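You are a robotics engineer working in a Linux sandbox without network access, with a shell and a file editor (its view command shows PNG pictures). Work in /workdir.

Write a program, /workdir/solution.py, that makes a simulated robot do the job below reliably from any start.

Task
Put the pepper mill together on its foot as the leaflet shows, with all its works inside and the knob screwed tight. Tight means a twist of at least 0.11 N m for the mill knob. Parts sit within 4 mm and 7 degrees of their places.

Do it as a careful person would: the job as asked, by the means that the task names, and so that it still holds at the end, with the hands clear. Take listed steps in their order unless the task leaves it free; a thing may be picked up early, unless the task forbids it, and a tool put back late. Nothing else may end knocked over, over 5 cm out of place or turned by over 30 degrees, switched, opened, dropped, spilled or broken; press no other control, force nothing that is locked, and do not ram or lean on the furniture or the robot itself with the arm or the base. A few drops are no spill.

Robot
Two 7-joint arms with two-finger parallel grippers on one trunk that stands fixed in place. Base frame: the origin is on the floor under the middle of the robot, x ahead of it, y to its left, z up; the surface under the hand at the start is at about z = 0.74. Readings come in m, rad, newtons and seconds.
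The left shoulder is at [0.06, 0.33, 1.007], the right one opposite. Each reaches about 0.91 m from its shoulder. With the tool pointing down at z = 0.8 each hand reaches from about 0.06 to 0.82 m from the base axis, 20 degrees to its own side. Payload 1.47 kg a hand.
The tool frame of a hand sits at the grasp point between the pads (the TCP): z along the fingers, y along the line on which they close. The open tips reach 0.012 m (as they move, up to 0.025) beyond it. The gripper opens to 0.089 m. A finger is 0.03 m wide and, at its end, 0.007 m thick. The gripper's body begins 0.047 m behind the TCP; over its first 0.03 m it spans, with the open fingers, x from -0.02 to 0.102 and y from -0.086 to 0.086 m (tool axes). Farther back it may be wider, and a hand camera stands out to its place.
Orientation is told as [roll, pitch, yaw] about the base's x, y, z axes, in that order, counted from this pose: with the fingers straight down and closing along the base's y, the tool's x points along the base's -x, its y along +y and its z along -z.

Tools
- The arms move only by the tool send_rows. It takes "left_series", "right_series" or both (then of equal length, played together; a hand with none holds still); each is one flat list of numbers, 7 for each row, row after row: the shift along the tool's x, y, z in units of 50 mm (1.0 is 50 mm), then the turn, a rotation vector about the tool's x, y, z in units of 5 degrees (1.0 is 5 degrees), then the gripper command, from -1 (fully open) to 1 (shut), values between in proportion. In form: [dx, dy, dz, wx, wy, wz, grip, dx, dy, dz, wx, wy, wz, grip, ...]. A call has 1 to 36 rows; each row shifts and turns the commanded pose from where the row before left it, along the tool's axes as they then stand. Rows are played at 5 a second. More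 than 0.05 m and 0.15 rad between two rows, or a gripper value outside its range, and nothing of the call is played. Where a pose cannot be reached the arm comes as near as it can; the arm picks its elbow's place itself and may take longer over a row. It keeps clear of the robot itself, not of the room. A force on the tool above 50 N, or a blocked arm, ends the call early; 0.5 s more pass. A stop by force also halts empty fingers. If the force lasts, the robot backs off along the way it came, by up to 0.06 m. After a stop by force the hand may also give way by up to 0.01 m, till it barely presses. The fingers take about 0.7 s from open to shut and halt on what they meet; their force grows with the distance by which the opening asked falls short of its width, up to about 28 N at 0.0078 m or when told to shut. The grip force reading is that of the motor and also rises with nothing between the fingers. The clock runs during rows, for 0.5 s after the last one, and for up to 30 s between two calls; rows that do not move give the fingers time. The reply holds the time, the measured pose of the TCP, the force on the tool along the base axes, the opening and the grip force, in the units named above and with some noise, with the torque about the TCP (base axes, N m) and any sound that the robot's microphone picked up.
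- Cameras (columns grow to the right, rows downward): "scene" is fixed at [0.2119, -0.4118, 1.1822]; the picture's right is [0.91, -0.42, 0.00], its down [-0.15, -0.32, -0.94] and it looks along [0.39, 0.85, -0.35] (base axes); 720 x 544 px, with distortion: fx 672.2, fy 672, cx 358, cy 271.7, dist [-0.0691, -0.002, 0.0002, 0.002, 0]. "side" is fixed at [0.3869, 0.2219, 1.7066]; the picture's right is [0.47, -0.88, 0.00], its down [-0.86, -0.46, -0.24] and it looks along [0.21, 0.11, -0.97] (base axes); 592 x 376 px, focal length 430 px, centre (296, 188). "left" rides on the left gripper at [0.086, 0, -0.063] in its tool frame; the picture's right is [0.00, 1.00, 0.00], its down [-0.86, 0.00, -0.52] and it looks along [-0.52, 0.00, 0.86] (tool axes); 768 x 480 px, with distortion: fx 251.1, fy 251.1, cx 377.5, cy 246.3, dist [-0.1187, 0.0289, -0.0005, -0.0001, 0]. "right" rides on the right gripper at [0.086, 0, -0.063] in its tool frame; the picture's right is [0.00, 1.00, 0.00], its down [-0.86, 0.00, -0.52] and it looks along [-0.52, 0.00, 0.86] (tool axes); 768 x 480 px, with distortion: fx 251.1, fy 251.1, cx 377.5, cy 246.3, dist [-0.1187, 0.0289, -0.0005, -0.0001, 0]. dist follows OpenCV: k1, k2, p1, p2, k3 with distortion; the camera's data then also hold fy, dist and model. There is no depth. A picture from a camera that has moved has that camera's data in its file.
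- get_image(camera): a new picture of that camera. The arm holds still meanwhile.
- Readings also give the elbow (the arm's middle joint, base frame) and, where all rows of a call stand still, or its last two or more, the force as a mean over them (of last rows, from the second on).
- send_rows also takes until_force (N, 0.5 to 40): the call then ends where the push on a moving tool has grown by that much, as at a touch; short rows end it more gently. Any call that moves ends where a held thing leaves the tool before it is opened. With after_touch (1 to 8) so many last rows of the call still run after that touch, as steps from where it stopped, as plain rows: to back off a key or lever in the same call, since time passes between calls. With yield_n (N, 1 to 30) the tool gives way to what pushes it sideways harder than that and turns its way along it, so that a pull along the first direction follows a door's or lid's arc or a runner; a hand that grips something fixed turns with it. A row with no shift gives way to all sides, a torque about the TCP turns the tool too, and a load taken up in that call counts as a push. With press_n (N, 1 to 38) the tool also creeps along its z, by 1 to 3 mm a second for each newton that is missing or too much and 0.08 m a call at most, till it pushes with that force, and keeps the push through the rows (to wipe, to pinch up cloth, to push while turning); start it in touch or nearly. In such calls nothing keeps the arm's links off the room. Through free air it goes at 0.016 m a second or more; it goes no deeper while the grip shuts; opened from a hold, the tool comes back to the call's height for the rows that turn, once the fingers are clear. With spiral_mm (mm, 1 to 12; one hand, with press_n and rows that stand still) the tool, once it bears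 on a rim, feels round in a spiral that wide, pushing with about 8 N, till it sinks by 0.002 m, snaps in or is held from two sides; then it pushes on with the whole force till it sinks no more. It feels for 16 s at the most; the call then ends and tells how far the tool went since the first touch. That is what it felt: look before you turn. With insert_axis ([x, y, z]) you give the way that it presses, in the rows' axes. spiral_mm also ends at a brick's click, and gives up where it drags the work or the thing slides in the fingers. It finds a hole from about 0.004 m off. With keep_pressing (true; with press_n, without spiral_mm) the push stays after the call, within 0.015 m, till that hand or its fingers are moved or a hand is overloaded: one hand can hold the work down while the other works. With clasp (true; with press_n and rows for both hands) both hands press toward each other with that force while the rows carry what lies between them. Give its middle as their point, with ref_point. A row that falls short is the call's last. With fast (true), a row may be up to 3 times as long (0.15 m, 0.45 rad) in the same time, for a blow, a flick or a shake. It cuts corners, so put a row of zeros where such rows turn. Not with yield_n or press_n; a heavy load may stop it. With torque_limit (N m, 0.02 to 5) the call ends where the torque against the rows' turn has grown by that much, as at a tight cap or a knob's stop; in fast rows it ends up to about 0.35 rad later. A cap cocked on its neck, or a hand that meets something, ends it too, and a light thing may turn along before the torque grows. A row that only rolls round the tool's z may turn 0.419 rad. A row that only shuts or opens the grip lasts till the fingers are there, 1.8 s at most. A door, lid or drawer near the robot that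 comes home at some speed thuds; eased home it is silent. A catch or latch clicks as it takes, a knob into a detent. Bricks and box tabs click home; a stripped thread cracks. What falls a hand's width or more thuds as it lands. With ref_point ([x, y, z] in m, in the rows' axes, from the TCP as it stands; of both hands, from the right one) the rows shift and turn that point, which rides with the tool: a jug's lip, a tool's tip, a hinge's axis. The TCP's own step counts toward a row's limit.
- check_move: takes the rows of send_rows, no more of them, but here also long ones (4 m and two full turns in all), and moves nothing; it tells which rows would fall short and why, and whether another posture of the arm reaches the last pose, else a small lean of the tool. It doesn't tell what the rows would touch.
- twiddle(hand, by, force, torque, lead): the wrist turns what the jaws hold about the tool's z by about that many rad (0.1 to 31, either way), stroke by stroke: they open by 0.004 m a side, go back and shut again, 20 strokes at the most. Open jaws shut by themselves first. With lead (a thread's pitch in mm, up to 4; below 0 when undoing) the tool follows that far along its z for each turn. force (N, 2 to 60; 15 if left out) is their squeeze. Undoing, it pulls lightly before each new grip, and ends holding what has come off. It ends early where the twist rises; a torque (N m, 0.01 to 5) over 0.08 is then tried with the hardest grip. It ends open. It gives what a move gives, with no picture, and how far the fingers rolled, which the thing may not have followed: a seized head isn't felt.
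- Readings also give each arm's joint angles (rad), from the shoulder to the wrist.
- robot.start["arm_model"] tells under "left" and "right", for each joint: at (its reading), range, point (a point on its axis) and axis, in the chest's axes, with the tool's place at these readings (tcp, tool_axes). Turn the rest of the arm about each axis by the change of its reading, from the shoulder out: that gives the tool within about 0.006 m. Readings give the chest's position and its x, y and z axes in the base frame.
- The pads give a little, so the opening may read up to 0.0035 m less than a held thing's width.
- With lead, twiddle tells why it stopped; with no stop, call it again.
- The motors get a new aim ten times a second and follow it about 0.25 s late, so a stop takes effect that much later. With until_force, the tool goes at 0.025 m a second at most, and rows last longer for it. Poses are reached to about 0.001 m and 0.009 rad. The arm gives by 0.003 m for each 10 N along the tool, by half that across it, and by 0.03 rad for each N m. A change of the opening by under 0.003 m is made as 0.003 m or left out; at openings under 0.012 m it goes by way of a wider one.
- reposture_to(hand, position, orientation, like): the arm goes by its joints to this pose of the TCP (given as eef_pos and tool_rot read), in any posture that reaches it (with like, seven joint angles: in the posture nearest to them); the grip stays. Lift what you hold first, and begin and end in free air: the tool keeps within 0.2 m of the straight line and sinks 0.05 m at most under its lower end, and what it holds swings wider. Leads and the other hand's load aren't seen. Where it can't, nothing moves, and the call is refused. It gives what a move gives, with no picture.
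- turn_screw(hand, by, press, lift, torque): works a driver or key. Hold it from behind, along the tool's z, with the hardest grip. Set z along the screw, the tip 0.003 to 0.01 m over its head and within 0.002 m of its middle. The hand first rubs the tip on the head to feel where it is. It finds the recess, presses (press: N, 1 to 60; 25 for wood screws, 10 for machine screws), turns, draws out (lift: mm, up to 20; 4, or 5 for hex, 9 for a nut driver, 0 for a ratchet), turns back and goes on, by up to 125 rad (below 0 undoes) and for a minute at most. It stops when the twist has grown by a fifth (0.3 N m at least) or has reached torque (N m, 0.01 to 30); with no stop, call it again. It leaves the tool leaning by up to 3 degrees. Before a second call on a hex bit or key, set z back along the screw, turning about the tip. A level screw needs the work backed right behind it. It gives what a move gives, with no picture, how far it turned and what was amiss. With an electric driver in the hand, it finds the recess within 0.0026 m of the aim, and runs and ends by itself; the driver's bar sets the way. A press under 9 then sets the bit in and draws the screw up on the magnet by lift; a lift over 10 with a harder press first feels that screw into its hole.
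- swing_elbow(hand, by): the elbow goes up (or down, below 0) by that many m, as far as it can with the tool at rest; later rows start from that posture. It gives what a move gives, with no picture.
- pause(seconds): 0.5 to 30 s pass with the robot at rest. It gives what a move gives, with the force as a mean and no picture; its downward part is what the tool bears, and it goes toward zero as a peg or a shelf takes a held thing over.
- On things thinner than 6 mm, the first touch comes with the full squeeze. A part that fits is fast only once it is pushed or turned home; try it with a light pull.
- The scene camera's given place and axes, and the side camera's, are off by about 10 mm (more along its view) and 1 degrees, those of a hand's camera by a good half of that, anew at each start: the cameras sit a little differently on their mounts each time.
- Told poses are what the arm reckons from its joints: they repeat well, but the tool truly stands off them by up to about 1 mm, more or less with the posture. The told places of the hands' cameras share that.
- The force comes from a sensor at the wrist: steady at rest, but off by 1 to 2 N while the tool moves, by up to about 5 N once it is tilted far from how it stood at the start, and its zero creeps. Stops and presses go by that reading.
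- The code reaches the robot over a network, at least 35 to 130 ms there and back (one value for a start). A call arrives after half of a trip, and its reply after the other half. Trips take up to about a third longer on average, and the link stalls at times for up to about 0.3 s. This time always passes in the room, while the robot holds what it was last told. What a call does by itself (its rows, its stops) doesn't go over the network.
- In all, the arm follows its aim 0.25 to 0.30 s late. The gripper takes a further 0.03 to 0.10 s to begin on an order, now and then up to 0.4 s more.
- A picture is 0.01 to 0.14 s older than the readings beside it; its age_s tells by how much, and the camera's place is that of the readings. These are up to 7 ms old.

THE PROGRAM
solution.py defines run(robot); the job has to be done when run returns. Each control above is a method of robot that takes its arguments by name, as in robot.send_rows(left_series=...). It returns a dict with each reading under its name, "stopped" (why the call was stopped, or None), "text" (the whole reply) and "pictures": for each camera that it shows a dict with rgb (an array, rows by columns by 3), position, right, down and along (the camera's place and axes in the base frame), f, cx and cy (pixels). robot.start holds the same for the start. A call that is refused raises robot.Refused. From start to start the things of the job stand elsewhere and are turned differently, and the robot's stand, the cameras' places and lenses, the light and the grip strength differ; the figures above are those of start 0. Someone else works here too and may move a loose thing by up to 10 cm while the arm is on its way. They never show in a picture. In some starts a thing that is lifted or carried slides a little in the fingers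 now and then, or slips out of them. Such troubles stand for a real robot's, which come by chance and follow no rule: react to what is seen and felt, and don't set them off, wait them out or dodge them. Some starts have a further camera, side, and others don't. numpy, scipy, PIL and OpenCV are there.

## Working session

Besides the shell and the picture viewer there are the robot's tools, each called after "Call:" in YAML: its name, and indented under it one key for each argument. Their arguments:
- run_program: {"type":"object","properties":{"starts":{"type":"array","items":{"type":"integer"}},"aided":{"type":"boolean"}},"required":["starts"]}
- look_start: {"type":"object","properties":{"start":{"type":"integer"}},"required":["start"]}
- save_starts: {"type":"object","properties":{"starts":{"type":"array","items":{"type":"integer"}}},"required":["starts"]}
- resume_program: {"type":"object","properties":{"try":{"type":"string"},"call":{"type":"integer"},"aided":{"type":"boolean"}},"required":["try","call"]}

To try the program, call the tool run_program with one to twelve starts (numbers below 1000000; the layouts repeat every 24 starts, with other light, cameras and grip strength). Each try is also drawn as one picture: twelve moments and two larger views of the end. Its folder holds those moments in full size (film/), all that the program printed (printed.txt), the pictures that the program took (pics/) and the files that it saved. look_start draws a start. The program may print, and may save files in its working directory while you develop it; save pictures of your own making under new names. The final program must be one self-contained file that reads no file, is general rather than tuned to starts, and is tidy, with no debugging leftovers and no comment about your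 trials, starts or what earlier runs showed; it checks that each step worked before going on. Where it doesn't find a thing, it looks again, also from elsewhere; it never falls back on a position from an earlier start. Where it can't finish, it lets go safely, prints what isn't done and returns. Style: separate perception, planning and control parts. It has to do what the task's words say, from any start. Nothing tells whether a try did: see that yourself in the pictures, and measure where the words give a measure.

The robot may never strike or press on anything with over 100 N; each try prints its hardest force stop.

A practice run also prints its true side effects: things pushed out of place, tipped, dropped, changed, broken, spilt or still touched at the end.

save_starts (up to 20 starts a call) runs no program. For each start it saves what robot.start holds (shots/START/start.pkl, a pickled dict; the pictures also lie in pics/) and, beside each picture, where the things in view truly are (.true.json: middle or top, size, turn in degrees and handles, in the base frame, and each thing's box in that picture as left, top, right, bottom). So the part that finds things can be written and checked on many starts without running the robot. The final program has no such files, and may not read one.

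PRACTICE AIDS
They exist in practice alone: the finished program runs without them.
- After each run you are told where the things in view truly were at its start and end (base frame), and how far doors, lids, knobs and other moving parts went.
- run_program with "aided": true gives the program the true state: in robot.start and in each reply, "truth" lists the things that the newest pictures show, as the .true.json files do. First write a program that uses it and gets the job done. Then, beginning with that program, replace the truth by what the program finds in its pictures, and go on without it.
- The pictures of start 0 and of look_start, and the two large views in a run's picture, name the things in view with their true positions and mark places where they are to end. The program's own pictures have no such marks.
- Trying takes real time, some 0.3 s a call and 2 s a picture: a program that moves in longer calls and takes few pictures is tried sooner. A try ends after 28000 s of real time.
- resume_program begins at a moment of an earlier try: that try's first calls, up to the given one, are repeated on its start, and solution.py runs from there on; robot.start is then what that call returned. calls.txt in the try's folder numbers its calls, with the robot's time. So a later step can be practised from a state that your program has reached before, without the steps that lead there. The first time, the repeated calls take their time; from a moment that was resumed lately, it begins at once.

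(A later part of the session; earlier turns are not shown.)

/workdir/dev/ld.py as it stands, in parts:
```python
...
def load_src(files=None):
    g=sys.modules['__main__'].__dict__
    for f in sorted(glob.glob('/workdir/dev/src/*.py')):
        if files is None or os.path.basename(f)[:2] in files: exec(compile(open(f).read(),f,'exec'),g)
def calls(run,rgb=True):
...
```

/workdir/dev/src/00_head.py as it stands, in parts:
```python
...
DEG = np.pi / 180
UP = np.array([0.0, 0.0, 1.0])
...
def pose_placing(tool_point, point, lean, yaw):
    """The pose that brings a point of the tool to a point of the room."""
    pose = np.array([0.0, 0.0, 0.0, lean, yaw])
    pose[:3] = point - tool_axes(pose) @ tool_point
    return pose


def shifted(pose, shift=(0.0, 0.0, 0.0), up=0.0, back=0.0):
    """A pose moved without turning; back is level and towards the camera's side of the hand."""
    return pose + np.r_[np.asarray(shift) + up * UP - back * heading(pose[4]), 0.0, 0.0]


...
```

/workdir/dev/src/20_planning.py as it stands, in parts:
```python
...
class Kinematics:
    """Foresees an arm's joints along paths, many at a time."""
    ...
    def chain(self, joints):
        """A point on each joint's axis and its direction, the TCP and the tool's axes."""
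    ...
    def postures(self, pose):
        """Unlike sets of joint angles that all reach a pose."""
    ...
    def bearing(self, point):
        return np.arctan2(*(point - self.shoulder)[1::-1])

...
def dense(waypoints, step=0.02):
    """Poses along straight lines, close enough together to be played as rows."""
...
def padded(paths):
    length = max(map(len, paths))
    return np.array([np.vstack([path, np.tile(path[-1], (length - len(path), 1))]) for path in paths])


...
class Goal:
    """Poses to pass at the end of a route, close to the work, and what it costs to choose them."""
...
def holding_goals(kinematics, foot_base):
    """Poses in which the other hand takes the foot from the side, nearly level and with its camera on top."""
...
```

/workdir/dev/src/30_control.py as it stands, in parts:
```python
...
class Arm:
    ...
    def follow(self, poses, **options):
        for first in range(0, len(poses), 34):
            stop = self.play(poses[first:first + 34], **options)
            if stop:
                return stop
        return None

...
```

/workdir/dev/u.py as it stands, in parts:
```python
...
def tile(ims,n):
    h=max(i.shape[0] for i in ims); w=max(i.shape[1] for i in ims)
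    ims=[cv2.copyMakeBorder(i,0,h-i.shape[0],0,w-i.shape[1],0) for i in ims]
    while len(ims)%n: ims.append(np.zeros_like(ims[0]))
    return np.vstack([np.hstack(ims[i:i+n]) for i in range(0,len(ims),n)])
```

```bash
cd /workdir; cat dev/rec.py dev/replay.py dev/mkresume.py dev/ed.py dev/ld.py; cat dev/plansim.py
```

```text
# ---- development recorder (not part of the final program) ----
import pickle as _pickle, time as _time, traceback as _tb
_out = None
np.set_printoptions(precision=1, suppress=True, linewidth=170)
def note(*a):
    global _out
    if _out is None: _out = open('out.txt', 'w')
    print(f'[{REC.n}]', *[round(float(x), 2) if isinstance(x, (float, np.floating)) else x for x in a], file=_out, flush=True)
class _Recorder:
    def __init__(s, robot):
        s._robot = robot; s.start = robot.start; s.Refused = robot.Refused; s._f = open('calls.pkl', 'wb'); s.n = 0
        s._dump('start', {}, robot.start)
    def _dump(s, name, kw, r):
        if isinstance(r, dict):
            r = dict(r)
            if r.get('pictures'): r['pictures'] = {c: {k: v for k, v in p.items() if k != 'rgb'} for c, p in r['pictures'].items()}
        _pickle.dump((name, kw, r), s._f); s._f.flush()
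    def __getattr__(s, name):
        fn = getattr(s._robot, name)
        def call(**kw):
            s.n += 1
            try: r = fn(**kw)
            except s.Refused as e:
                s._dump(name, kw, 'REFUSED ' + str(e)); raise
            s._dump(name, kw, r)
            return r
        return call
def _P(p): return np.r_[p[:3] * 1e3, p[3:] / DEG]
def _spy(owner, name, before=None, after=None):
    old = owner[name] if isinstance(owner, dict) else getattr(owner, name)
    def new(*a, **k):
        state = before(*a, **k) if before else None
        r = old(*a, **k)
        if after: after(r, state, *a, **k)
        return r
    owner.__setitem__(name, new) if isinstance(owner, dict) else setattr(owner, name, new)
_last = {}
_spy(globals(), 'align', after=lambda r, st, *a, **k: _last.update(like=r[1]))
_spy(Scene, 'locate', lambda s, part, *a, **k: s.bodies[part].middle,
     lambda r, old, s, part, *a, **k: note('  locate', part.name, r.middle[:2] * 1e3, 'by', (r.middle - old) * 1e3, 'like', _last['like']))
_spy(Planner, 'plan', after=lambda r, st, s, *a, **k: note('  plan', r and (round(float(r.cost), 1), _P(r.goal.poses[0]), len(r.route))))
_spy(Arm, 'feel', after=lambda r, st, s, goal, *a, **k: r and k.get('force', 9) > 2.5 and note('  felt', s.side, _P(s.pose), 'short', (s.pose[2] - goal[2]) * 1e3, 'F', s.force))
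_spy(Arm, 'twiddle', after=lambda r, st, s, *a: note('  twiddle', _P(s.pose), r))
_spy(Job, 'take', lambda s, part, *a: note('take', part.name), lambda r, st, s, *a: note('  load', s.load.middle * 1e3, 'gap', s.hand.gap * 1e3))
_spy(Job, 'sink', after=lambda r, st, s, *a: note('  sunk to seat +', (s.underside() - s.part.seat) * 1e3, 'at', s.load.carried(s.hand.pose[:3], s.hand.axes).base[:2] * 1e3))
_spy(Arm, 'press', after=lambda r, st, s, *a: note('  pressed', _P(s.pose), s.force))
_spy(Trouble, '__init__', lambda s, *a: note('TROUBLE', *a))
_run = run
def run(robot):
    global REC
    REC = _Recorder(robot); t = _time.process_time()
    try: _run(REC)
    except Exception:
        note(_tb.format_exc()); print('CRASH', _tb.format_exc()[-300:])
    note('cpu', _time.process_time() - t, 'calls', REC.n)
"""replay.py RUN : runs the present source on a recorded try; gives REPLAY hooks"""
import sys; sys.path.insert(0,'/workdir/dev')
from ld import *
class End(BaseException): pass
class Fake:
    class Refused(Exception): pass
    def __init__(s,run,until=10**9): s.C=calls(run); s.start=s.C[0][2]; s.n=0; s.until=until
    def __getattr__(s,name):
        def call(**kw):
            s.n+=1
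            if s.n>=len(s.C) or s.n>s.until: raise End('end')
            n,k,r=s.C[s.n]
            if n!=name: raise End(f'deviates at {s.n}: {name} for {n}')
            if isinstance(r,str): raise s.Refused(r)
            return r
        return call
def replay(run,until=10**9,hook=None,own=True):
    """own: with the source of that try"""
    src=open(f'/workdir/runs/{run}/solution.py').read().split('# ---- development recorder')[0] if own else ''.join(open(f).read() for f in sorted(glob.glob('/workdir/dev/src/*.py')))
    g=sys.modules['__main__'].__dict__; exec(compile(src,'sol','exec'),g)
    robot=Fake(run,until); J=[]; V={}
    old=g['Job'].__init__
    def init(s,r): J.append(s); old(s,r)
    g['Job'].__init__=init
    ol=g['Arm'].look
    def look(s,*a): v=ol(s,*a); V[robot.n]=v; v.truth=robot.C[robot.n][2].get('truth'); v.load=J[0].load; v.part=J[0].part; v.bodies=dict(J[0].scene.bodies); return v
    g['Arm'].look=look
    if hook: hook(g,robot)
    try: g['run'](robot)
    except (End,Exception) as e: print('replay:',repr(e)[:80])
    return J[0],V,robot
def save(ims,name,cols=4): cv2.imwrite(f'/workdir/pics/{name}.png',tile(ims,cols))
"""mkresume.py RUN CALL EXP.py : solution.py = present source + the job's state at that call + experiment(job, robot)"""
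import sys; sys.path.insert(0,'/workdir/dev')
from replay import *
import base64,zlib
run_,n,exp=sys.argv[1],int(sys.argv[2]),sys.argv[3]
J,V,R=replay(run_,n); s=J.scene
st=dict(mount=s.setting.mount,bench=s.setting.bench,tint=s.setting.tint,fitted=[p.name for p in s.fitted],bodies={p.name:(b.middle,b.axis) for p,b in s.bodies.items()},
  part=J.part and J.part.name,load=J.load and (J.load.middle,J.load.axis),room=(J.room.top,(J.room.fixed==0).sum(2).astype(np.uint8)),
  arms=[(a.offset,a.pose[4],a.command) for a in (J.hand,J.helper)])
blob=base64.b64encode(zlib.compress(pickle.dumps(st))).decode()
src=''.join(open(f).read() for f in sorted(glob.glob('/workdir/dev/src/*.py')))
src+=f'''
def run(robot):
    import base64,zlib,pickle
    st=pickle.loads(zlib.decompress(base64.b64decode({blob!r}))); PD={{p.name:p for p in PARTS}}
    robot.start=dict(robot.start)
    job=Job(robot); s=job.scene; s.setting.mount,s.setting.bench,s.setting.tint=st['mount'],st['bench'],st['tint']
    s.fitted=[PD[n] for n in st['fitted']]; s.bodies={{PD[n]:Body(s.figure(PD[n]).shape,*b) for n,b in st['bodies'].items()}}
    if st['part']: job.part=PD[st['part']]; job.load=Body(job.part.shape,*st['load'])
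    job.room=Room(st['bench'],st['room'][0],st['room'][1]*CELL-1e-9)
    for a,(off,yaw,cmd) in zip((job.hand,job.helper),st['arms']): a.offset,a.pose[4],a.command=off,yaw,cmd; a.read(robot.start,trust=1)
    experiment(job,robot)
'''+open(exp).read()+open('/workdir/dev/rec.py').read()
open('/workdir/solution.py','w').write(src)
def sub(f,a,b):
    p='/workdir/dev/src/'+f if not f.startswith('/') else f; s=open(p).read(); assert s.count(a)==1,(f,a,s.count(a)); open(p,'w').write(s.replace(a,b))
import sys,pickle,json,glob,os,re,time
import numpy as np, cv2
sys.path.insert(0,'/workdir/dev')
from u import tile
np.set_printoptions(precision=2,suppress=True,linewidth=170)
def load_src(files=None):
    g=sys.modules['__main__'].__dict__
    for f in sorted(glob.glob('/workdir/dev/src/*.py')):
        if files is None or os.path.basename(f)[:2] in files: exec(compile(open(f).read(),f,'exec'),g)
def calls(run,rgb=True):
    files={c:iter(sorted(glob.glob(f'/workdir/runs/{run}/pics/*_{c}.png'),key=lambda n:int(os.path.basename(n).split('_')[0]))) for c in('left','right','scene','side')}
    out=[]; f=open(f'/workdir/runs/{run}/calls.pkl','rb')
    while True:
        try: n,kw,r=pickle.load(f)
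        except EOFError: break
        if rgb and isinstance(r,dict):
            for c,p in (r.get('pictures') or {}).items(): p['rgb']=cv2.imread(next(files[c]))[:,:,::-1].copy()
        out.append((n,kw,r))
    return out
def shots(run):
    """(call number, picture, last readings) of each left picture"""
    C=calls(run); out=[]; last=C[0][2]
    for i,(n,kw,r) in enumerate(C):
        if isinstance(r,dict) and 'left_eef_pos' in r: last=r
        if n=='get_image' and kw['camera']=='left': out.append((i,r['pictures']['left'],last))
    return out
NAMES=['mill foot','ring burr','mill spring','shaft guide','maple band','mill barrel','mill collar','drive disc','mill head','brass spacer','mill knob']
def truth(s):
    T={}
    for f in glob.glob(f'/workdir/shots/{s%24}/pics/*.true.json'):
        for t in json.load(open(f))['things']:
            if t['name'] in NAMES: T[t['name']]=np.array(t['centre'][:2]+[0.74])
    return T
def overlay(view,bodies,centre,half=0.04,size=300,gain=1.4,draw=True):
    outline=sys.modules['__main__'].outline
    uv=view.project(centre); r=half*view.lens[0,0]/np.dot(centre-view.eye,view.axes[:,2])
    s=size/(2*r)
    M=np.array([[s,0,size/2-s*uv[0]],[0,s,size/2-s*uv[1]]])
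    im=cv2.warpAffine(view.rgb[:,:,::-1].copy(),M,(size,size),flags=cv2.INTER_CUBIC)
    im=np.clip(255*(im/255.*gain)**0.8,0,255).astype(np.uint8)
    if draw:
      for b in bodies:
        p,px,n=outline(view,b)
        for q in px@M[:,:2].T+M[:,2]: cv2.circle(im,(int(round(q[0]*16)),int(round(q[1]*16))),14,(255,255,0),-1,cv2.LINE_AA,4)
    return im
SURV=[0,3,4,5,6,7,8,9,10,11,12,13]
def mkview(pic,read,setting):
    m=sys.modules['__main__']
    R=m.Rotation.from_euler('xyz',read['left_tool_rot']).as_matrix()@m.TOOL_DOWN
    return m.View(pic,setting,np.array(read['left_eef_pos']),R,read['left_finger_gap'])
import sys; sys.path.insert(0,'/workdir/dev')
from ld import *
load_src(['00','05','10','20'])
W=pickle.load(open('/workdir/dev/world13.pkl','rb'))
def diag(L,pose,q,goals,others,gap):
    room=L.room; K=L.kinematics; f=room.field(others); hand,fing=hand_spheres(gap)
    for g in goals:
        p=np.array(g.poses); ex=np.abs(K.within_reach(p)-p).max()
        if ex>0.05: continue
        path=np.vstack([list(L.routes(pose,p[0]))[-1],dense(g.poses)])[None]; tr,e,arm=K.follow(q,path)
        gh=room.gaps(f,carried(hand,p[-1])); ga=room.gaps(f,arm[0,-1])
        print('   ',round(np.degrees(p[0,3])),round(np.degrees(p[0,4]-K.bearing(p[0,:3]))),'ex %.3f hand %.3f(%d) fing %.3f arm %.3f(%d) ease %.2f end %.2f'%(ex,gh.min(),gh.argmin(),room.gaps(f,carried(fing,p[-1])).min(),ga.min(),ga.argmin(),e.min(),e[0,-1]),tr[0,-1])
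def sim(s):
    bench,top,H,mid=W[s]; C=calls(f'013_start{s}',False); room=Room(bench,top,H)
    L,R=(Planner(Kinematics(C[0][2],a),room) for a in('left','right')); K=L.kinematics
    last=[r for n,kw,r in C if 'left_series' in kw][-1]; q=np.array(last['left_joint angles']); pose=np.array([0.62,0.18,1.0,15*DEG,-270*DEG])
    B={p:Body(p.shape,mid[p.name]) for p in PARTS}; foot=B.pop(FOOT); t=time.time()
    sites=mill_site(L,R,pose,q,foot,B); sites=None if np.allclose(sites[0],foot.base) else sites; out=[f'{s} foot {foot.base[:2]} -> {None if sites is None else sites[0][:2]} {time.time()-t:.1f}s']
    def go(path):
        nonlocal q,pose
        tr,_,_=K.follow(q,np.array(path)[None]); q=tr[0,-1]; pose=np.array(path[-1])
    def pick(p,b,others,leans):
        pl=L.plan(pose,[q],grasp_goals(K,p,b,leans),others,[b],p.grip_width+JAW_ROOM)
        if pl is None:
            if os.environ.get('DBG'): diag(L,pose,q,grasp_goals(K,p,b,leans),others,p.grip_width+JAW_ROOM)
            return None,None
        g=pl.goal.poses[-1]; go(np.vstack([pl.route,dense(pl.goal.poses)])); A=tool_axes(g)
        go(dense([g,shifted(g,up=0.03)])); return pl,Body(p.shape,(b.middle-g[:3])@A,b.axis@A)
    def d(pl): return 'NONE' if pl is None else '%.1f/%d'%(pl.cost,np.degrees(pl.goal.poses[0][4]-K.bearing(pl.goal.poses[0][:3])))
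    if sites is not None:
        pl,h=pick(FOOT,foot,list(B.values()),FOOT.leans)
        p2=pl and L.plan(pose,[q],setting_down_goals(K,h,sites),list(B.values()),[],FOOT.grip_width,h); out.append(f'foot {d(pl)} {d(p2)}')
        if p2: go(np.vstack([p2.route,dense(p2.goal.poses)])); foot=standing(FOOT,p2.goal.detail,type('S',(),{'bench':bench}))
    done=[]
    for p in (*STACK,KNOB):
        b=B.pop(p); sh=mill_shape(done); mill=Body(sh,foot.base+UP*sh.height/2)
        pl,h=pick(p,b,[mill,*B.values()],p.leans)
        p2=pl and L.plan(pose,[q],threading_goals(K,p,h,foot.base),list(B.values()),[mill],p.grip_width,h)
        if p2: go(np.vstack([p2.route,dense(p2.goal.poses)]))
        out.append(f'{p.name.split()[-1]} {d(pl)} {d(p2)}'); done.append(p)
    st=np.array([0.53,-0.45,1.0,-80*DEG,-195*DEG]); ps=R.kinematics.postures(st)
    pl=R.plan(st,ps,holding_goals(R.kinematics,foot.base),[],[mill],WIDEST_GAP)
    out.append(f'hold n{len(ps)} '+('NONE' if pl is None else f'{pl.cost:.1f} {pl.posture} {np.degrees(pl.goal.poses[0][4]):.0f}')+' %.0fs'%(time.time()-t))
    print(' | '.join(out),flush=True)
for s in (map(int,sys.argv[1:]) if sys.argv[1:] else SURV): sim(s)
```

```bash
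cd /workdir; ls shots | head -50; ls runs/018_start0; tail -30 runs/018_start0/calls.txt | cut -c1-200; tail -20 runs/018_start0/out.txt | cut -c1-220
```

```text
0
1
10
11
12
13
14
15
16
17
18
19
2
20
21
22
23
3
4
5
6
7
8
9
calls.pkl
calls.txt
film
film.png
out.txt
pics
printed.txt
solution.py
231 527.6 s send_rows
232 527.7 s get_image
233 529.4 s send_rows
234 537.4 s send_rows
235 541.1 s send_rows
236 541.2 s get_image
237 542.5 s send_rows
238 544.4 s send_rows
239 546.0 s send_rows
240 550.4 s send_rows
241 556.0 s send_rows
242 557.6 s send_rows
243 559.1 s send_rows
244 560.1 s send_rows
245 561.9 s send_rows
246 570.1 s send_rows
247 573.2 s send_rows
248 573.3 s get_image
249 576.3 s send_rows
250 576.4 s get_image
251 580.5 s send_rows
252 580.6 s get_image
253 584.2 s send_rows
254 584.3 s get_image
255 587.4 s send_rows
256 587.5 s get_image
257 590.3 s send_rows
258 590.4 s get_image
259 594.1 s send_rows
260 594.2 s get_image
  File "solution.py", line 1367, in run
    try: _run(REC)
         ~~~~^^^^^
  File "solution.py", line 1309, in run
    return job.work()
           ~~~~~~~~^^
  File "solution.py", line 1300, in work
    self.start_knob()
    ~~~~~~~~~~~~~~~^^
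  File "solution.py", line 1242, in start_knob
    self.fetch(KNOB)
    ~~~~~~~~~~^^^^^^
  File "solution.py", line 1172, in fetch
    plan = self.grasp_plan(part, part.leans)
  File "solution.py", line 1118, in grasp_plan
    goals = grasp_goals(self.kinematics, part, self.scene.bodies[part], leans)
                                               ~~~~~~~~~~~~~~~~~^^^^^^
KeyError: Part(name='knob', shape=<<run_path>.Lathe object at 0x7fe515e34d70>, colour=(0.04, 0.01, 0.04), seat=0.168, grip_height=0.004, grip_width=0.0218, leans=(0,), reversible=False)

[260] cpu 22.73 calls 260
```

```bash
cd /workdir; cat > dev/hold1.py <<'E'
import sys; sys.path.insert(0,'/workdir/dev')
from ld import *
load_src(['00','05','10','20'])
C=calls('018_start0',False); K=Kinematics(C[0][2],'right'); print(K.limits.T); print(K.points, K.directions)
sites=[np.array([x,y,0.74]) for x,y in [(0.52,0.0),(0.52,0.15),(0.52,0.28),(0.6,0.0),(0.6,0.1),(0.6,0.22),(0.66,0.0),(0.66,0.12)]]
res=[]
for x,y,z,yaw in itertools.product((0.45,0.55),(-0.25,-0.4),(0.9,1.0),(-90,-110,-140)):
    st=np.array([x,y,z,-80*DEG,yaw*DEG]); ps=K.postures(st)
    if not len(ps): continue
    tab=[]
    for site in sites:
        G=holding_goals(K,site)
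        paths=padded([dense([st,np.r_[g.poses[0][:2],max(g.poses[0][2],0.85),g.poses[0][3:]],*g.poses]) for g in G])
        P=np.repeat(paths,len(ps),0); Q=np.tile(ps,(len(G),1))
        tr,e,arm=K.follow(Q,P)
        el=arm[:,:,0,:3]
        ok=np.minimum(e.min(1), (np.hypot(np.maximum(el[...,0],0),np.maximum(np.abs(el[...,1])-0.3,0)+0*el[...,2]).min(1)-0.1)*0+9).reshape(len(G),len(ps))
        tab.append(ok.max(0))
    tab=np.array(tab); best=np.argsort(-tab.min(0))[:2]
    for b in best: res.append((tab[:,b].min(),x,y,z,yaw,ps[b],K.chain(ps[b][None])[0][0,3]))
res.sort(key=lambda r:-r[0])
for r in res[:25]: print('%.2f'%r[0],*r[1:])
E
time python3 dev/hold1.py
```

```text
[[-3.05 -2.02 -3.05 -0.05 -3.05 -1.66 -3.05]
 [ 3.05  2.06  3.05  3.16  3.05  3.11  3.05]]
[[ 0.06 -0.33  1.01]
 [ 0.06 -0.33  1.01]
 [ 0.13 -0.3   1.29]
 [ 0.16 -0.27  1.28]
 [ 0.44 -0.06  1.33]
 [ 0.44 -0.06  1.33]
 [ 0.5  -0.01  1.23]] [[ 0.    0.    1.  ]
 [-0.36  0.93  0.  ]
 [ 0.22  0.09  0.97]
 [-0.62  0.78  0.07]
 [ 0.78  0.62 -0.09]
 [-0.63  0.78  0.  ]
 [-0.   -0.   -1.  ]]
0.47 0.55 -0.25 1.0 -140 [-0.92  0.37  0.62  2.52 -1.12 -1.06  0.18] [ 0.17 -0.43  1.26]
0.45 0.55 -0.25 1.0 -140 [-1.24  0.5   0.96  2.55 -1.13 -0.91  0.07] [ 0.15 -0.47  1.25]
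0.45 0.45 -0.25 1.0 -110 [-1.18  0.54  0.76  2.29 -1.96 -1.16  0.53] [ 0.16 -0.49  1.24]
0.41 0.55 -0.25 0.9 -140 [-0.67  0.69  0.38  2.49 -1.04 -1.19 -0.12] [ 0.25 -0.45  1.2 ]
0.41 0.55 -0.4 1.0 -140 [-1.46  0.69  0.87  2.16 -1.79 -0.9   0.54] [ 0.12 -0.54  1.21]
0.39 0.55 -0.4 1.0 -140 [-0.95  0.5   0.28  2.17 -1.56 -1.22  0.49] [ 0.18 -0.47  1.24]
0.38 0.45 -0.25 0.9 -110 [-1.11  0.86  0.63  2.26 -2.03 -1.01  0.31] [ 0.2  -0.54  1.17]
0.38 0.55 -0.25 0.9 -140 [-1.2   0.95  0.87  2.56 -1.03 -0.83 -0.44] [ 0.19 -0.56  1.15]
0.37 0.55 -0.25 1.0 -110 [-0.74  0.68  0.45  1.87 -1.88 -1.23  0.7 ] [ 0.24 -0.46  1.2 ]
0.36 0.55 -0.4 0.9 -140 [-0.86  0.76  0.18  2.16 -1.49 -1.24  0.22] [ 0.22 -0.51  1.18]
0.33 0.45 -0.4 0.9 -140 [-1.09  0.66  0.19  2.46 -1.64 -1.28  0.04] [ 0.17 -0.52  1.21]
0.31 0.55 -0.25 1.0 -90 [-2.54 -0.74  1.93  1.91  1.63  2.25 -2.41] [ 0.26 -0.25  1.21]
0.29 0.55 -0.25 1.0 -90 [ 0.59  0.71 -1.18  1.91  1.61  2.22 -2.42] [ 0.26 -0.26  1.22]
0.29 0.45 -0.4 1.0 -140 [-1.75  0.51  0.9   2.46 -1.83 -1.06  0.42] [ 0.07 -0.51  1.25]
0.29 0.55 -0.4 0.9 -140 [-1.45  1.03  0.81  2.14 -1.86 -0.76  0.3 ] [ 0.13 -0.59  1.13]
0.27 0.45 -0.25 0.9 -110 [-0.63  0.71  0.14  2.3  -1.78 -1.33  0.16] [ 0.25 -0.46  1.2 ]
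0.27 0.45 -0.4 0.9 -140 [-1.63  0.85  0.69  2.44 -1.87 -0.91  0.13] [ 0.08 -0.58  1.17]
0.26 0.45 -0.25 0.9 -90 [-0.72  0.9   0.38  1.89 -2.2  -1.35  0.49] [ 0.27 -0.49  1.15]
0.25 0.55 -0.25 0.9 -110 [ 0.67  0.7  -1.1   2.25  1.83  1.93 -2.56] [ 0.25 -0.24  1.22]
0.25 0.55 -0.25 0.9 -110 [-0.47  0.87  0.11  1.87 -1.72 -1.35  0.42] [ 0.29 -0.44  1.16]
0.25 0.45 -0.25 1.0 -140 [-1.    0.13  0.56  2.85 -1.18 -1.26  0.14] [ 0.13 -0.38  1.29]
0.25 0.45 -0.25 0.9 -140 [-1.12  0.73  0.63  2.85 -1.11 -1.13 -0.47] [ 0.19 -0.52  1.2 ]
0.24 0.55 -0.4 0.9 -90 [ 0.06  1.04 -0.98  1.56  1.53  2.37 -2.63] [ 0.33 -0.36  1.13]
0.24 0.55 -0.4 1.0 -110 [-2.77 -0.8   1.82  1.96  1.71  2.29 -2.4 ] [ 0.28 -0.3   1.2 ]
0.24 0.55 -0.25 0.9 -90 [-2.69 -0.85  2.16  1.9   1.61  2.15 -2.6 ] [ 0.29 -0.26  1.18]
real	0m19.309s
user	0m19.092s
sys	0m0.168s
```

```bash
cd /workdir; cat > dev/hold2.py <<'E'
import sys; sys.path.insert(0,'/workdir/dev')
from ld import *
load_src(['00','05','10','20'])
C=calls('018_start0',False); K=Kinematics(C[0][2],'right')
sites=[np.array([x,y,0.74]) for x,y in [(0.52,0.0),(0.52,0.28),(0.6,0.1),(0.66,0.12)]]
st=np.array([0.55,-0.25,1.0,-80*DEG,-140*DEG]); q=np.array([-0.92,0.37,0.62,2.52,-1.12,-1.06,0.18])
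for site in sites:
    G=holding_goals(K,site); print(site)
    paths=padded([dense([st,np.r_[g.poses[0][:2],max(g.poses[0][2],0.85),g.poses[0][3:]],*g.poses]) for g in G])
    tr,e,arm=K.follow(q,paths)
    for g,t,ee,a in zip(G,tr,e,arm): print('  %.0f'%np.degrees(g.poses[0][4]),'%.2f'%ee.min(),t[-1],a[-1,0,:3],a[-1,1,:3],'low %.3f'%(a[-1,:,2]-a[-1,:,3]).min())
E
time python3 dev/hold2.py
```

```text
[0.52 0.   0.74]
  -194 -26.19 [ 0.9   1.3   0.24  1.57  1.23 -1.52 -0.34] [ 0.23 -0.09  1.04] [0.27 0.09 0.74] low 0.667
  -186 -29.44 [ 0.86  1.24  0.23  1.76  1.06 -1.51 -0.24] [ 0.24 -0.1   1.05] [0.26 0.05 0.74] low 0.668
  -178 -33.82 [ 0.83  1.19  0.2   1.91  0.89 -1.51 -0.15] [ 0.25 -0.11  1.07] [0.26 0.   0.73] low 0.670
  -170 -39.04 [ 0.81  1.16  0.15  2.03  0.71 -1.52 -0.07] [ 0.25 -0.12  1.08] [ 0.26 -0.04  0.73] low 0.673
  -162 -46.30 [ 0.71  1.15  0.16  2.11  0.48 -1.56 -0.07] [ 0.27 -0.14  1.08] [ 0.27 -0.07  0.73] low 0.673
  -154 -48.26 [ 0.21  1.29  0.56  2.15  0.03 -1.63 -0.53] [ 0.34 -0.24  1.05] [ 0.27 -0.08  0.74] low 0.666
  -146 -18.82 [-0.04  1.38  0.69  2.21 -0.24 -1.52 -0.76] [ 0.36 -0.31  1.02] [ 0.27 -0.1   0.75] low 0.669
  -138 0.02 [-0.1   1.32  0.62  2.24 -0.41 -1.4  -0.7 ] [ 0.36 -0.33  1.04] [ 0.29 -0.14  0.75] low 0.668
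  -130 0.23 [-0.21  1.31  0.61  2.24 -0.62 -1.24 -0.67] [ 0.35 -0.36  1.04] [ 0.31 -0.17  0.75] low 0.667
  -122 0.43 [-0.29  1.3   0.59  2.19 -0.84 -1.09 -0.58] [ 0.35 -0.39  1.04] [ 0.34 -0.2   0.75] low 0.666
  -114 0.54 [-0.36  1.31  0.57  2.09 -1.11 -0.95 -0.41] [ 0.35 -0.41  1.04] [ 0.38 -0.23  0.74] low 0.666
[0.52 0.28 0.74]
  -177 -149.13 [ 1.32  1.43 -0.07  0.88  1.71 -1.11 -0.93] [ 0.14 -0.04  1.  ] [0.23 0.25 0.83] low 0.738
  -169 -64.59 [ 1.19  2.06 -0.04 -0.05  1.72 -1.02 -1.47] [ 0.15 -0.11  0.82] [0.27 0.21 0.75] low 0.655
  -161 -7.50 [ 1.22  1.82  0.22  0.29  1.14 -0.94 -1.02] [ 0.14 -0.07  0.88] [0.25 0.24 0.77] low 0.683
  -153 0.09 [ 0.93  1.64  0.67  0.87  0.48 -1.12 -0.88] [ 0.21 -0.08  0.95] [0.26 0.21 0.76] low 0.672
  -145 0.16 [ 0.78  1.55  0.67  1.15  0.28 -1.12 -0.78] [ 0.25 -0.1   0.97] [0.28 0.17 0.76] low 0.669
  -137 0.25 [ 0.65  1.51  0.68  1.31  0.08 -1.07 -0.72] [ 0.27 -0.12  0.98] [0.29 0.14 0.75] low 0.668
  -129 0.35 [ 0.54  1.5   0.7   1.4  -0.13 -0.99 -0.67] [ 0.3  -0.15  0.99] [0.32 0.11 0.75] low 0.667
  -121 0.45 [ 0.43  1.5   0.72  1.44 -0.36 -0.88 -0.6 ] [ 0.31 -0.18  0.99] [0.35 0.08 0.75] low 0.666
  -113 0.47 [ 0.33  1.54  0.75  1.42 -0.64 -0.75 -0.49] [ 0.33 -0.2   0.98] [0.38 0.05 0.74] low 0.666
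  -105 0.32 [ 0.23  1.63  0.83  1.29 -1.09 -0.57 -0.23] [ 0.33 -0.23  0.95] [0.43 0.03 0.74] low 0.668
  -97 0.18 [ 0.41  1.7   0.6   0.73 -1.7  -0.7   0.64] [ 0.31 -0.19  0.93] [0.53 0.01 0.75] low 0.690
[0.6  0.1  0.74]
  -191 -6.40 [ 1.03  1.76  0.2   0.41  1.34 -1.24 -1.  ] [ 0.19 -0.09  0.9 ] [0.35 0.2  0.77] low 0.682
  -183 -5.29 [ 0.8   1.6   0.56  0.91  0.81 -1.38 -0.83] [ 0.24 -0.1   0.95] [0.34 0.17 0.76] low 0.671
  -175 -2.69 [ 0.65  1.5   0.6   1.23  0.62 -1.41 -0.73] [ 0.28 -0.13  0.98] [0.34 0.13 0.75] low 0.668
  -167 -0.05 [ 0.52  1.45  0.64  1.44  0.42 -1.4  -0.69] [ 0.3  -0.15  1.  ] [0.33 0.09 0.75] low 0.668
  -159 -0.01 [ 0.42  1.41  0.64  1.59  0.25 -1.36 -0.66] [ 0.32 -0.18  1.01] [0.34 0.05 0.75] low 0.667
  -151 0.06 [ 0.31  1.39  0.64  1.69  0.06 -1.3  -0.64] [ 0.33 -0.21  1.02] [0.35 0.02 0.75] low 0.667
  -143 0.17 [ 0.21  1.38  0.64  1.76 -0.13 -1.21 -0.63] [ 0.34 -0.24  1.02] [ 0.36 -0.02  0.75] low 0.667
  -135 0.30 [ 0.1   1.38  0.64  1.79 -0.35 -1.1  -0.59] [ 0.35 -0.27  1.02] [ 0.38 -0.05  0.75] low 0.666
  -127 0.47 [ 0.01  1.39  0.65  1.78 -0.58 -0.97 -0.52] [ 0.36 -0.3   1.02] [ 0.41 -0.09  0.74] low 0.666
  -119 0.55 [-0.08  1.42  0.65  1.7  -0.87 -0.84 -0.37] [ 0.36 -0.32  1.01] [ 0.45 -0.12  0.74] low 0.666
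  -111 0.48 [-0.12  1.48  0.65  1.52 -1.27 -0.73 -0.05] [ 0.36 -0.33  0.99] [ 0.5  -0.14  0.73] low 0.674
[0.66 0.12 0.74]
  -193 -66.89 [ 1.02  1.43 -0.15  1.03  1.57 -1.12 -0.69] [ 0.22 -0.08  1.  ] [0.4  0.13 0.78] low 0.701
  -185 -23.85 [ 0.97  1.66 -0.06  0.6   1.41 -1.06 -0.86] [ 0.22 -0.09  0.93] [0.41 0.16 0.77] low 0.684
  -177 -0.12 [ 0.87  1.78  0.54  0.44  0.81 -1.06 -1.01] [ 0.22 -0.1   0.9 ] [0.4  0.17 0.77] low 0.678
  -169 0.12 [ 0.62  1.57  0.61  1.03  0.49 -1.18 -0.8 ] [ 0.28 -0.13  0.96] [0.39 0.12 0.76] low 0.670
  -161 0.16 [ 0.49  1.5   0.61  1.25  0.3  -1.16 -0.71] [ 0.31 -0.16  0.98] [0.4  0.08 0.75] low 0.668
  -153 0.23 [ 0.38  1.46  0.62  1.4   0.1  -1.11 -0.65] [ 0.32 -0.19  1.  ] [0.41 0.04 0.75] low 0.667
  -145 0.32 [ 0.27  1.45  0.63  1.48 -0.11 -1.04 -0.6 ] [ 0.34 -0.22  1.  ] [0.42 0.01 0.75] low 0.666
  -137 0.44 [ 0.16  1.45  0.64  1.51 -0.34 -0.94 -0.54] [ 0.35 -0.25  1.  ] [ 0.44 -0.03  0.74] low 0.666
  -129 0.53 [ 0.06  1.48  0.67  1.48 -0.62 -0.82 -0.43] [ 0.35 -0.28  0.99] [ 0.47 -0.06  0.74] low 0.666
  -121 0.42 [-0.02  1.55  0.71  1.36 -1.01 -0.67 -0.2 ] [ 0.35 -0.3   0.97] [ 0.51 -0.1   0.73] low 0.669
  -113 0.39 [ 0.04  1.62  0.62  0.99 -1.55 -0.68  0.41] [ 0.35 -0.29  0.95] [ 0.58 -0.13  0.74] low 0.682
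real	0m0.961s
user	0m0.971s
sys	0m0.094s
```

```bash
cd /workdir; sed -i 's/^st=np.array.*/st=np.array(eval(sys.argv[1]))*[1,1,1,DEG,DEG]; q=np.array(eval(sys.argv[2]))/' dev/hold2.py; python3 dev/hold2.py "[0.55,-0.25,1.0,-80,-90]" "[0.59,0.71,-1.18,1.91,1.61,2.22,-2.42]"; python3 - <<'E'
import sys; sys.path.insert(0,'/workdir/dev')
from ld import *
C=calls('018_start0',False)
print(C[0][2]['arm_model']['left']['range'])
E
grep -n "reposture" runs/010_start1/solution.py | head
```

```text
[0.52 0.   0.74]
  -194 -86.99 [ 1.87  1.79 -1.18  1.44  3.04 -0.61 -1.11] [ 0.02 -0.05  0.92] [0.29 0.13 0.77] low 0.682
  -186 -94.51 [ 2.    1.83 -1.19  1.64  3.04 -0.4  -1.07] [-0.01 -0.06  0.91] [0.27 0.09 0.77] low 0.680
  -178 -112.75 [ 2.12  1.91 -1.18  1.8   3.04 -0.19 -1.  ] [-0.04 -0.07  0.89] [0.26 0.06 0.77] low 0.677
  -170 -141.26 [ 2.25  2.02 -1.17  1.95  3.04  0.01 -0.9 ] [-0.06 -0.1   0.86] [0.25 0.02 0.76] low 0.673
  -162 -132.31 [ 0.59  0.58  0.19  2.46  3.05  1.28 -3.05] [ 0.22 -0.21  1.22] [ 0.28 -0.11  0.89] low 0.752
  -154 -98.82 [ 0.66  0.6   0.06  2.44  3.05  1.27 -3.05] [ 0.22 -0.2   1.22] [ 0.3  -0.12  0.89] low 0.745
  -146 -58.03 [ 0.71  0.62 -0.05  2.42  3.05  1.28 -3.05] [ 0.22 -0.19  1.22] [ 0.32 -0.13  0.88] low 0.741
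  -138 -17.55 [ 1.06  0.69 -0.43  2.41  3.05  1.32 -2.86] [ 0.19 -0.15  1.2 ] [ 0.33 -0.14  0.88] low 0.741
  -130 0.02 [ 1.3   0.85 -0.7   2.41  2.98  1.43 -2.63] [ 0.16 -0.1   1.17] [ 0.34 -0.16  0.87] low 0.741
  -122 0.24 [ 1.18  0.85 -0.7   2.37  2.77  1.53 -2.65] [ 0.19 -0.11  1.17] [ 0.36 -0.18  0.87] low 0.741
  -114 0.29 [ 1.08  0.87 -0.7   2.31  2.57  1.6  -2.65] [ 0.21 -0.12  1.16] [ 0.39 -0.2   0.87] low 0.741
[0.52 0.28 0.74]
  -177 -102.17 [ 1.47  1.36 -0.38  1.2   1.9  -0.95 -0.67] [ 0.11 -0.04  1.02] [0.24 0.2  0.8 ] low 0.717
  -169 -111.86 [ 1.51  1.69 -0.72  0.59  2.32 -0.87 -1.04] [ 0.11 -0.05  0.93] [0.21 0.26 0.8 ] low 0.705
  -161 -76.23 [ 1.56  1.85 -1.28  0.64  2.78 -0.57 -1.1 ] [ 0.11 -0.05  0.91] [0.25 0.24 0.78] low 0.690
  -153 -80.63 [ 1.67  1.94 -1.49  0.84  3.02 -0.33 -1.14] [ 0.09 -0.05  0.9 ] [0.26 0.23 0.78] low 0.683
  -145 -84.50 [ 1.82  2.06 -1.58  1.14  3.05 -0.03 -1.02] [ 0.05 -0.07  0.87] [0.27 0.19 0.77] low 0.681
  -137 -80.12 [ 1.19  1.   -0.25  1.59  3.05  0.78 -3.05] [ 0.17 -0.08  1.12] [0.34 0.11 0.88] low 0.736
  -129 -41.59 [ 1.04  0.99 -0.12  1.58  3.05  0.81 -3.05] [ 0.2  -0.1   1.13] [0.37 0.1  0.88] low 0.740
  -121 -9.88 [ 1.31  1.07 -0.5   1.58  3.05  0.86 -2.67] [ 0.16 -0.07  1.11] [0.37 0.09 0.87] low 0.741
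  -113 0.07 [ 1.38  1.15 -0.65  1.59  2.94  0.99 -2.46] [ 0.15 -0.06  1.09] [0.38 0.08 0.87] low 0.741
  -105 0.24 [ 1.31  1.16 -0.64  1.57  2.76  1.11 -2.41] [ 0.16 -0.06  1.08] [0.41 0.06 0.86] low 0.741
  -97 0.40 [ 1.23  1.19 -0.63  1.5   2.61  1.22 -2.37] [ 0.19 -0.07  1.08] [0.44 0.05 0.86] low 0.741
[0.6  0.1  0.74]
  -191 -80.41 [ 1.4   1.82 -1.23  0.68  2.94 -0.87 -1.18] [ 0.16 -0.06  0.92] [0.35 0.2  0.79] low 0.694
  -183 -84.45 [ 1.49  1.87 -1.34  0.84  3.03 -0.67 -1.19] [ 0.13 -0.06  0.91] [0.35 0.19 0.78] low 0.686
  -175 -93.15 [ 1.69  1.9  -1.35  1.18  3.03 -0.37 -1.14] [ 0.08 -0.05  0.9 ] [0.34 0.15 0.78] low 0.683
  -167 -100.14 [ 1.81  1.99 -1.39  1.41  3.03 -0.11 -1.04] [ 0.05 -0.06  0.88] [0.33 0.11 0.77] low 0.679
  -159 -103.62 [ 1.91  2.06 -1.44  1.58  3.05  0.12 -0.97] [ 0.02 -0.07  0.86] [0.33 0.08 0.79] low 0.697
  -151 -84.02 [ 0.87  0.81 -0.13  1.95  3.05  0.98 -3.05] [ 0.23 -0.14  1.17] [ 0.39 -0.02  0.88] low 0.739
  -143 -46.34 [ 0.8   0.82 -0.11  1.94  3.05  1.   -3.05] [ 0.24 -0.16  1.17] [ 0.41 -0.04  0.88] low 0.740
  -135 -13.21 [ 1.11  0.91 -0.49  1.94  3.05  1.04 -2.74] [ 0.2  -0.11  1.15] [ 0.41 -0.05  0.88] low 0.741
  -127 0.04 [ 1.24  1.02 -0.68  1.94  2.97  1.17 -2.52] [ 0.18 -0.08  1.13] [ 0.42 -0.06  0.87] low 0.741
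  -119 0.22 [ 1.15  1.03 -0.68  1.91  2.79  1.28 -2.49] [ 0.2  -0.09  1.12] [ 0.44 -0.09  0.87] low 0.741
  -111 0.39 [ 1.07  1.05 -0.67  1.85  2.62  1.38 -2.47] [ 0.22 -0.1   1.12] [ 0.47 -0.11  0.87] low 0.741
[0.66 0.12 0.74]
  -193 -79.96 [ 1.21  1.62 -0.57  0.74  2.12 -0.84 -1.  ] [ 0.19 -0.07  0.95] [0.38 0.18 0.79] low 0.698
  -185 -78.71 [ 1.48  1.76 -1.2   0.98  2.81 -0.58 -1.08] [ 0.13 -0.05  0.93] [0.38 0.16 0.8 ] low 0.706
  -177 -82.85 [ 1.17  1.9  -1.41  0.4   2.95 -0.68 -1.2 ] [ 0.22 -0.1   0.9 ] [0.4  0.18 0.78] low 0.688
  -169 -86.84 [ 1.49  1.96 -1.47  0.99  3.02 -0.27 -1.12] [ 0.13 -0.07  0.89] [0.4  0.14 0.78] low 0.682
  -161 -92.81 [ 1.61  2.06 -1.56  1.24  3.05  0.01 -1.  ] [ 0.1  -0.07  0.87] [0.39 0.1  0.78] low 0.687
  -153 -80.61 [ 0.91  0.96 -0.24  1.66  3.05  0.82 -3.05] [ 0.24 -0.13  1.13] [0.44 0.01 0.88] low 0.736
  -145 -43.21 [ 0.77  0.95 -0.13  1.65  3.05  0.85 -3.05] [ 0.26 -0.15  1.13] [ 0.46 -0.01  0.88] low 0.740
  -137 -11.47 [ 1.06  1.05 -0.51  1.66  3.05  0.9  -2.67] [ 0.22 -0.1   1.11] [ 0.46 -0.02  0.87] low 0.741
  -129 0.05 [ 1.14  1.14 -0.68  1.66  2.96  1.03 -2.46] [ 0.21 -0.09  1.09] [ 0.47 -0.04  0.87] low 0.741
  -121 0.22 [ 1.07  1.15 -0.67  1.64  2.79  1.15 -2.41] [ 0.23 -0.1   1.09] [ 0.49 -0.06  0.86] low 0.741
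  -113 0.37 [ 0.99  1.18 -0.67  1.58  2.63  1.26 -2.37] [ 0.24 -0.11  1.08] [ 0.52 -0.08  0.86] low 0.741
[[-3.05433, 3.05433], [-2.02458, 2.05949], [-3.05433, 3.05433], [-0.05236, 3.15905], [-3.05433, 3.05433], [-1.65806, 3.10669], [-3.05433, 3.05433]]
```

```bash
cd /workdir; cat > dev/hold3.py <<'E'
import sys; sys.path.insert(0,'/workdir/dev')
from ld import *
load_src(['00','05','10','20'])
C=calls('018_start0',False); K=Kinematics(C[0][2],'right')
sites=[np.array([x,y,0.74]) for x,y in [(0.52,0.0),(0.52,0.28),(0.6,0.1),(0.66,0.12)]]
st=np.array(eval(sys.argv[1]))*[1,1,1,DEG,DEG]
for q in K.postures(st):
  if q[5]<0: continue
  print(q,K.chain(q[None])[0][0,3])
  for site in sites:
    G=[]
    for yaw in K.bearing(site) - np.pi + np.arange(-10, 51, 10) * DEG:
        hold = pose_placing(np.array([0, 0, 0.008]), site + 0.024 * UP, -80 * DEG, yaw)
        G.append(Goal([shifted(hold, back=-0.09, up=0.03), shifted(hold, back=-0.05), hold]))
    paths=padded([dense([st,np.r_[g.poses[0][:2],max(g.poses[0][2],0.85),g.poses[0][3:]],*g.poses]) for g in G])
    tr,e,arm=K.follow(q,paths); b=e.min(1).argmax()
    print('    ',np.maximum(e.min(1),-1),tr[b,-1],arm[b,-1,0,:3])
E
python3 dev/hold3.py "[0.66,-0.25,0.98,-80,-135]"
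```

```text
[ 0.41  0.26 -0.58  2.19  2.03  1.12 -2.41] [ 0.18 -0.31  1.28]
     [-1.   -1.   -0.03  0.02  0.08  0.14  0.21] [ 0.5   0.81 -0.3   2.04  1.92  1.48 -2.77] [ 0.28 -0.23  1.17]
     [-1.   -1.    0.06  0.2   0.33  0.46  0.53] [ 0.76  1.24 -0.17  1.14  1.91  1.23 -2.35] [ 0.28 -0.13  1.05]
     [-1.   -1.    0.06  0.16  0.25  0.34  0.44] [ 0.56  1.04 -0.25  1.56  1.97  1.36 -2.53] [ 0.3  -0.19  1.11]
     [-1.   -1.    0.11  0.24  0.35  0.46  0.57] [ 0.54  1.2  -0.27  1.24  1.98  1.3  -2.38] [ 0.32 -0.19  1.06]
[-2.8  -0.25  2.65  2.19  2.02  1.1  -2.42] [ 0.18 -0.31  1.28]
     [-1.   -1.   -0.05 -0.01  0.05  0.08  0.1 ] [-2.7  -0.8   2.91  2.04  1.89  1.45 -2.78] [ 0.29 -0.24  1.17]
     [-1.   -1.   -1.   -0.05 -0.05 -0.04 -0.03] [-2.41 -1.24  3.03  1.14  1.86  1.2  -2.36] [ 0.28 -0.14  1.05]
     [-1.   -1.   -0.01  0.01  0.02  0.04  0.06] [-2.63 -1.03  2.95  1.55  1.93  1.32 -2.54] [ 0.31 -0.2   1.11]
     [-1.   -1.    0.01  0.02  0.04  0.05  0.07] [-2.64 -1.2   2.93  1.24  1.94  1.26 -2.39] [ 0.32 -0.2   1.07]
[-0.21  0.23  0.09  2.17  1.96  0.99 -2.46] [ 0.17 -0.35  1.28]
     [-1.   -1.   -1.   -1.   -1.    0.04  0.16] [ 0.    0.8   0.24  2.02  1.7   1.17 -2.84] [ 0.31 -0.32  1.17]
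     [-1.   -1.   -1.   -0.05  0.16  0.37  0.46] [ 0.49  1.26  0.32  1.13  1.5   0.97 -2.38] [ 0.31 -0.18  1.05]
     [-1.   -1.   -1.   -1.    0.06  0.23  0.39] [ 0.17  1.04  0.26  1.54  1.65  1.05 -2.6 ] [ 0.33 -0.27  1.11]
     [-1.   -1.   -1.   -0.02  0.17  0.35  0.5 ] [ 0.23  1.2   0.24  1.22  1.6   1.03 -2.43] [ 0.34 -0.25  1.06]
[ 1.11  0.88 -1.45  2.25  2.39  1.64 -2.09] [ 0.21 -0.15  1.19]
     [-1.   -1.   -1.    0.07  0.29  0.44  0.43] [ 1.18  1.08 -0.89  2.23  2.52  1.83 -2.52] [ 0.2  -0.09  1.11]
     [-1.   -1.   -1.    0.07  0.24  0.38  0.5 ] [ 1.14  1.45 -0.87  1.19  2.51  1.56 -2.16] [ 0.22 -0.08  1.01]
     [-1.   -1.   -1.    0.06  0.24  0.39  0.52] [ 1.03  1.31 -0.9   1.61  2.48  1.74 -2.29] [ 0.25 -0.1   1.05]
     [-1.   -1.   -1.    0.06  0.22  0.36  0.47] [ 0.9   1.43 -0.9   1.29  2.53  1.61 -2.17] [ 0.27 -0.12  1.02]
[ 1.15  1.25 -1.56  2.29  2.65  1.84 -1.85] [ 0.22 -0.1   1.1 ]
     [-1.   -1.   -1.   -1.    0.06  0.2   0.3 ] [ 1.28  1.44 -1.1   2.13  2.7   2.14 -2.28] [ 0.19 -0.06  1.02]
     [-1.   -1.   -1.   -1.    0.04  0.14  0.21] [ 1.25  1.61 -1.13  1.22  2.79  1.65 -2.02] [ 0.2  -0.07  0.97]
     [-1.   -1.   -1.   -1.    0.04  0.15  0.23] [ 1.17  1.53 -1.12  1.64  2.77  1.86 -2.12] [ 0.22 -0.08  1.  ]
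     [-1.   -1.   -1.   -1.    0.03  0.13  0.2 ] [ 1.01  1.6  -1.14  1.31  2.8   1.7  -2.03] [ 0.25 -0.11  0.98]
[ 0.85  0.41 -1.07  2.21  2.12  1.28 -2.33] [ 0.19 -0.25  1.27]
     [-1.   -1.   -0.02  0.19  0.21  0.24  0.27] [ 0.79  0.92 -0.62  2.06  2.09  1.7  -2.69] [ 0.26 -0.17  1.15]
     [-1.   -1.    0.03  0.27  0.48  0.56  0.61] [ 0.95  1.3  -0.52  1.16  2.18  1.4  -2.28] [ 0.25 -0.1   1.04]
     [-1.   -1.   -0.    0.24  0.4   0.46  0.52] [ 0.8   1.13 -0.58  1.58  2.19  1.55 -2.45] [ 0.28 -0.15  1.09]
     [-1.   -1.    0.    0.24  0.44  0.57  0.64] [ 0.73  1.28 -0.58  1.26  2.23  1.46 -2.3 ] [ 0.3  -0.16  1.05]
[-0.98  0.36  0.93  2.15  1.86  0.77 -2.54] [ 0.17 -0.42  1.27]
     [-1.   -1.   -1.   -1.   -1.   -1.    0.18] [-0.5   1.04  0.8   2.03  1.38  0.74 -2.82] [ 0.32 -0.43  1.12]
     [-1.   -1.   -1.   -1.    0.02  0.29  0.41] [ 0.27  1.39  0.75  1.15  1.08  0.75 -2.32] [ 0.33 -0.22  1.02]
     [-1.   -1.   -1.   -1.   -1.    0.17  0.43] [-0.17  1.22  0.77  1.55  1.24  0.72 -2.55] [ 0.35 -0.34  1.07]
     [-1.   -1.   -1.   -1.   -0.    0.32  0.44] [-0.04  1.33  0.72  1.24  1.16  0.75 -2.38] [ 0.35 -0.31  1.04]
[ 2.19 -0.35 -2.24  2.16  1.87  0.78 -2.54] [ 0.17 -0.41  1.27]
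     [-1.   -1.   -1.   -1.   -1.   -0.99  0.18] [ 2.65 -1.03 -2.35  2.03  1.39  0.76 -2.83] [ 0.32 -0.42  1.13]
     [-1. -1. -1. -1. -1. -1. -1.] [ 3.05 -1.57 -1.91  1.4   1.47  0.16 -2.99] [ 0.36 -0.31  0.99]
     [-1.   -1.   -1.   -1.   -1.    0.05  0.03] [ 2.96 -1.17 -2.36  1.66  1.6   0.62 -2.82] [ 0.35 -0.35  1.09]
     [-1. -1. -1. -1. -1. -1. -1.] [ 3.05 -1.29 -2.36  1.38  1.45  0.58 -2.63] [ 0.35 -0.32  1.05]
[-1.99 -1.28  1.57  2.29  2.68  1.86 -1.83] [ 0.22 -0.1   1.09]
     [-1.   -1.   -1.   -1.    0.04  0.17  0.27] [-1.85 -1.47  2.03  2.13  2.74  2.15 -2.26] [ 0.18 -0.06  1.01]
     [-1.   -1.   -1.   -1.    0.02  0.12  0.19] [-1.88 -1.63  1.99  1.22  2.82  1.66 -2.01] [ 0.19 -0.07  0.97]
     [-1.   -1.   -1.   -1.    0.02  0.12  0.2 ] [-1.96 -1.55  2.    1.64  2.8   1.87 -2.1 ] [ 0.21 -0.08  0.99]
     [-1.   -1.   -1.   -1.    0.01  0.1   0.18] [-2.12 -1.62  1.98  1.31  2.83  1.71 -2.02] [ 0.25 -0.11  0.97]
[-2.04 -0.83  1.72  2.25  2.35  1.61 -2.12] [ 0.21 -0.16  1.2 ]
     [-1.   -1.   -1.    0.09  0.32  0.41  0.4 ] [-1.99 -1.05  2.28  2.22  2.49  1.81 -2.54] [ 0.21 -0.1   1.12]
     [-1.   -1.   -1.    0.09  0.27  0.41  0.53] [-2.02 -1.43  2.3   1.19  2.47  1.55 -2.17] [ 0.22 -0.08  1.01]
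     [-1.   -1.   -1.    0.08  0.26  0.42  0.56] [-2.14 -1.29  2.28  1.61  2.45  1.72 -2.31] [ 0.25 -0.11  1.06]
     [-1.   -1.   -1.    0.08  0.25  0.39  0.51] [-2.25 -1.41  2.27  1.29  2.5   1.6  -2.19] [ 0.28 -0.13  1.02]
```

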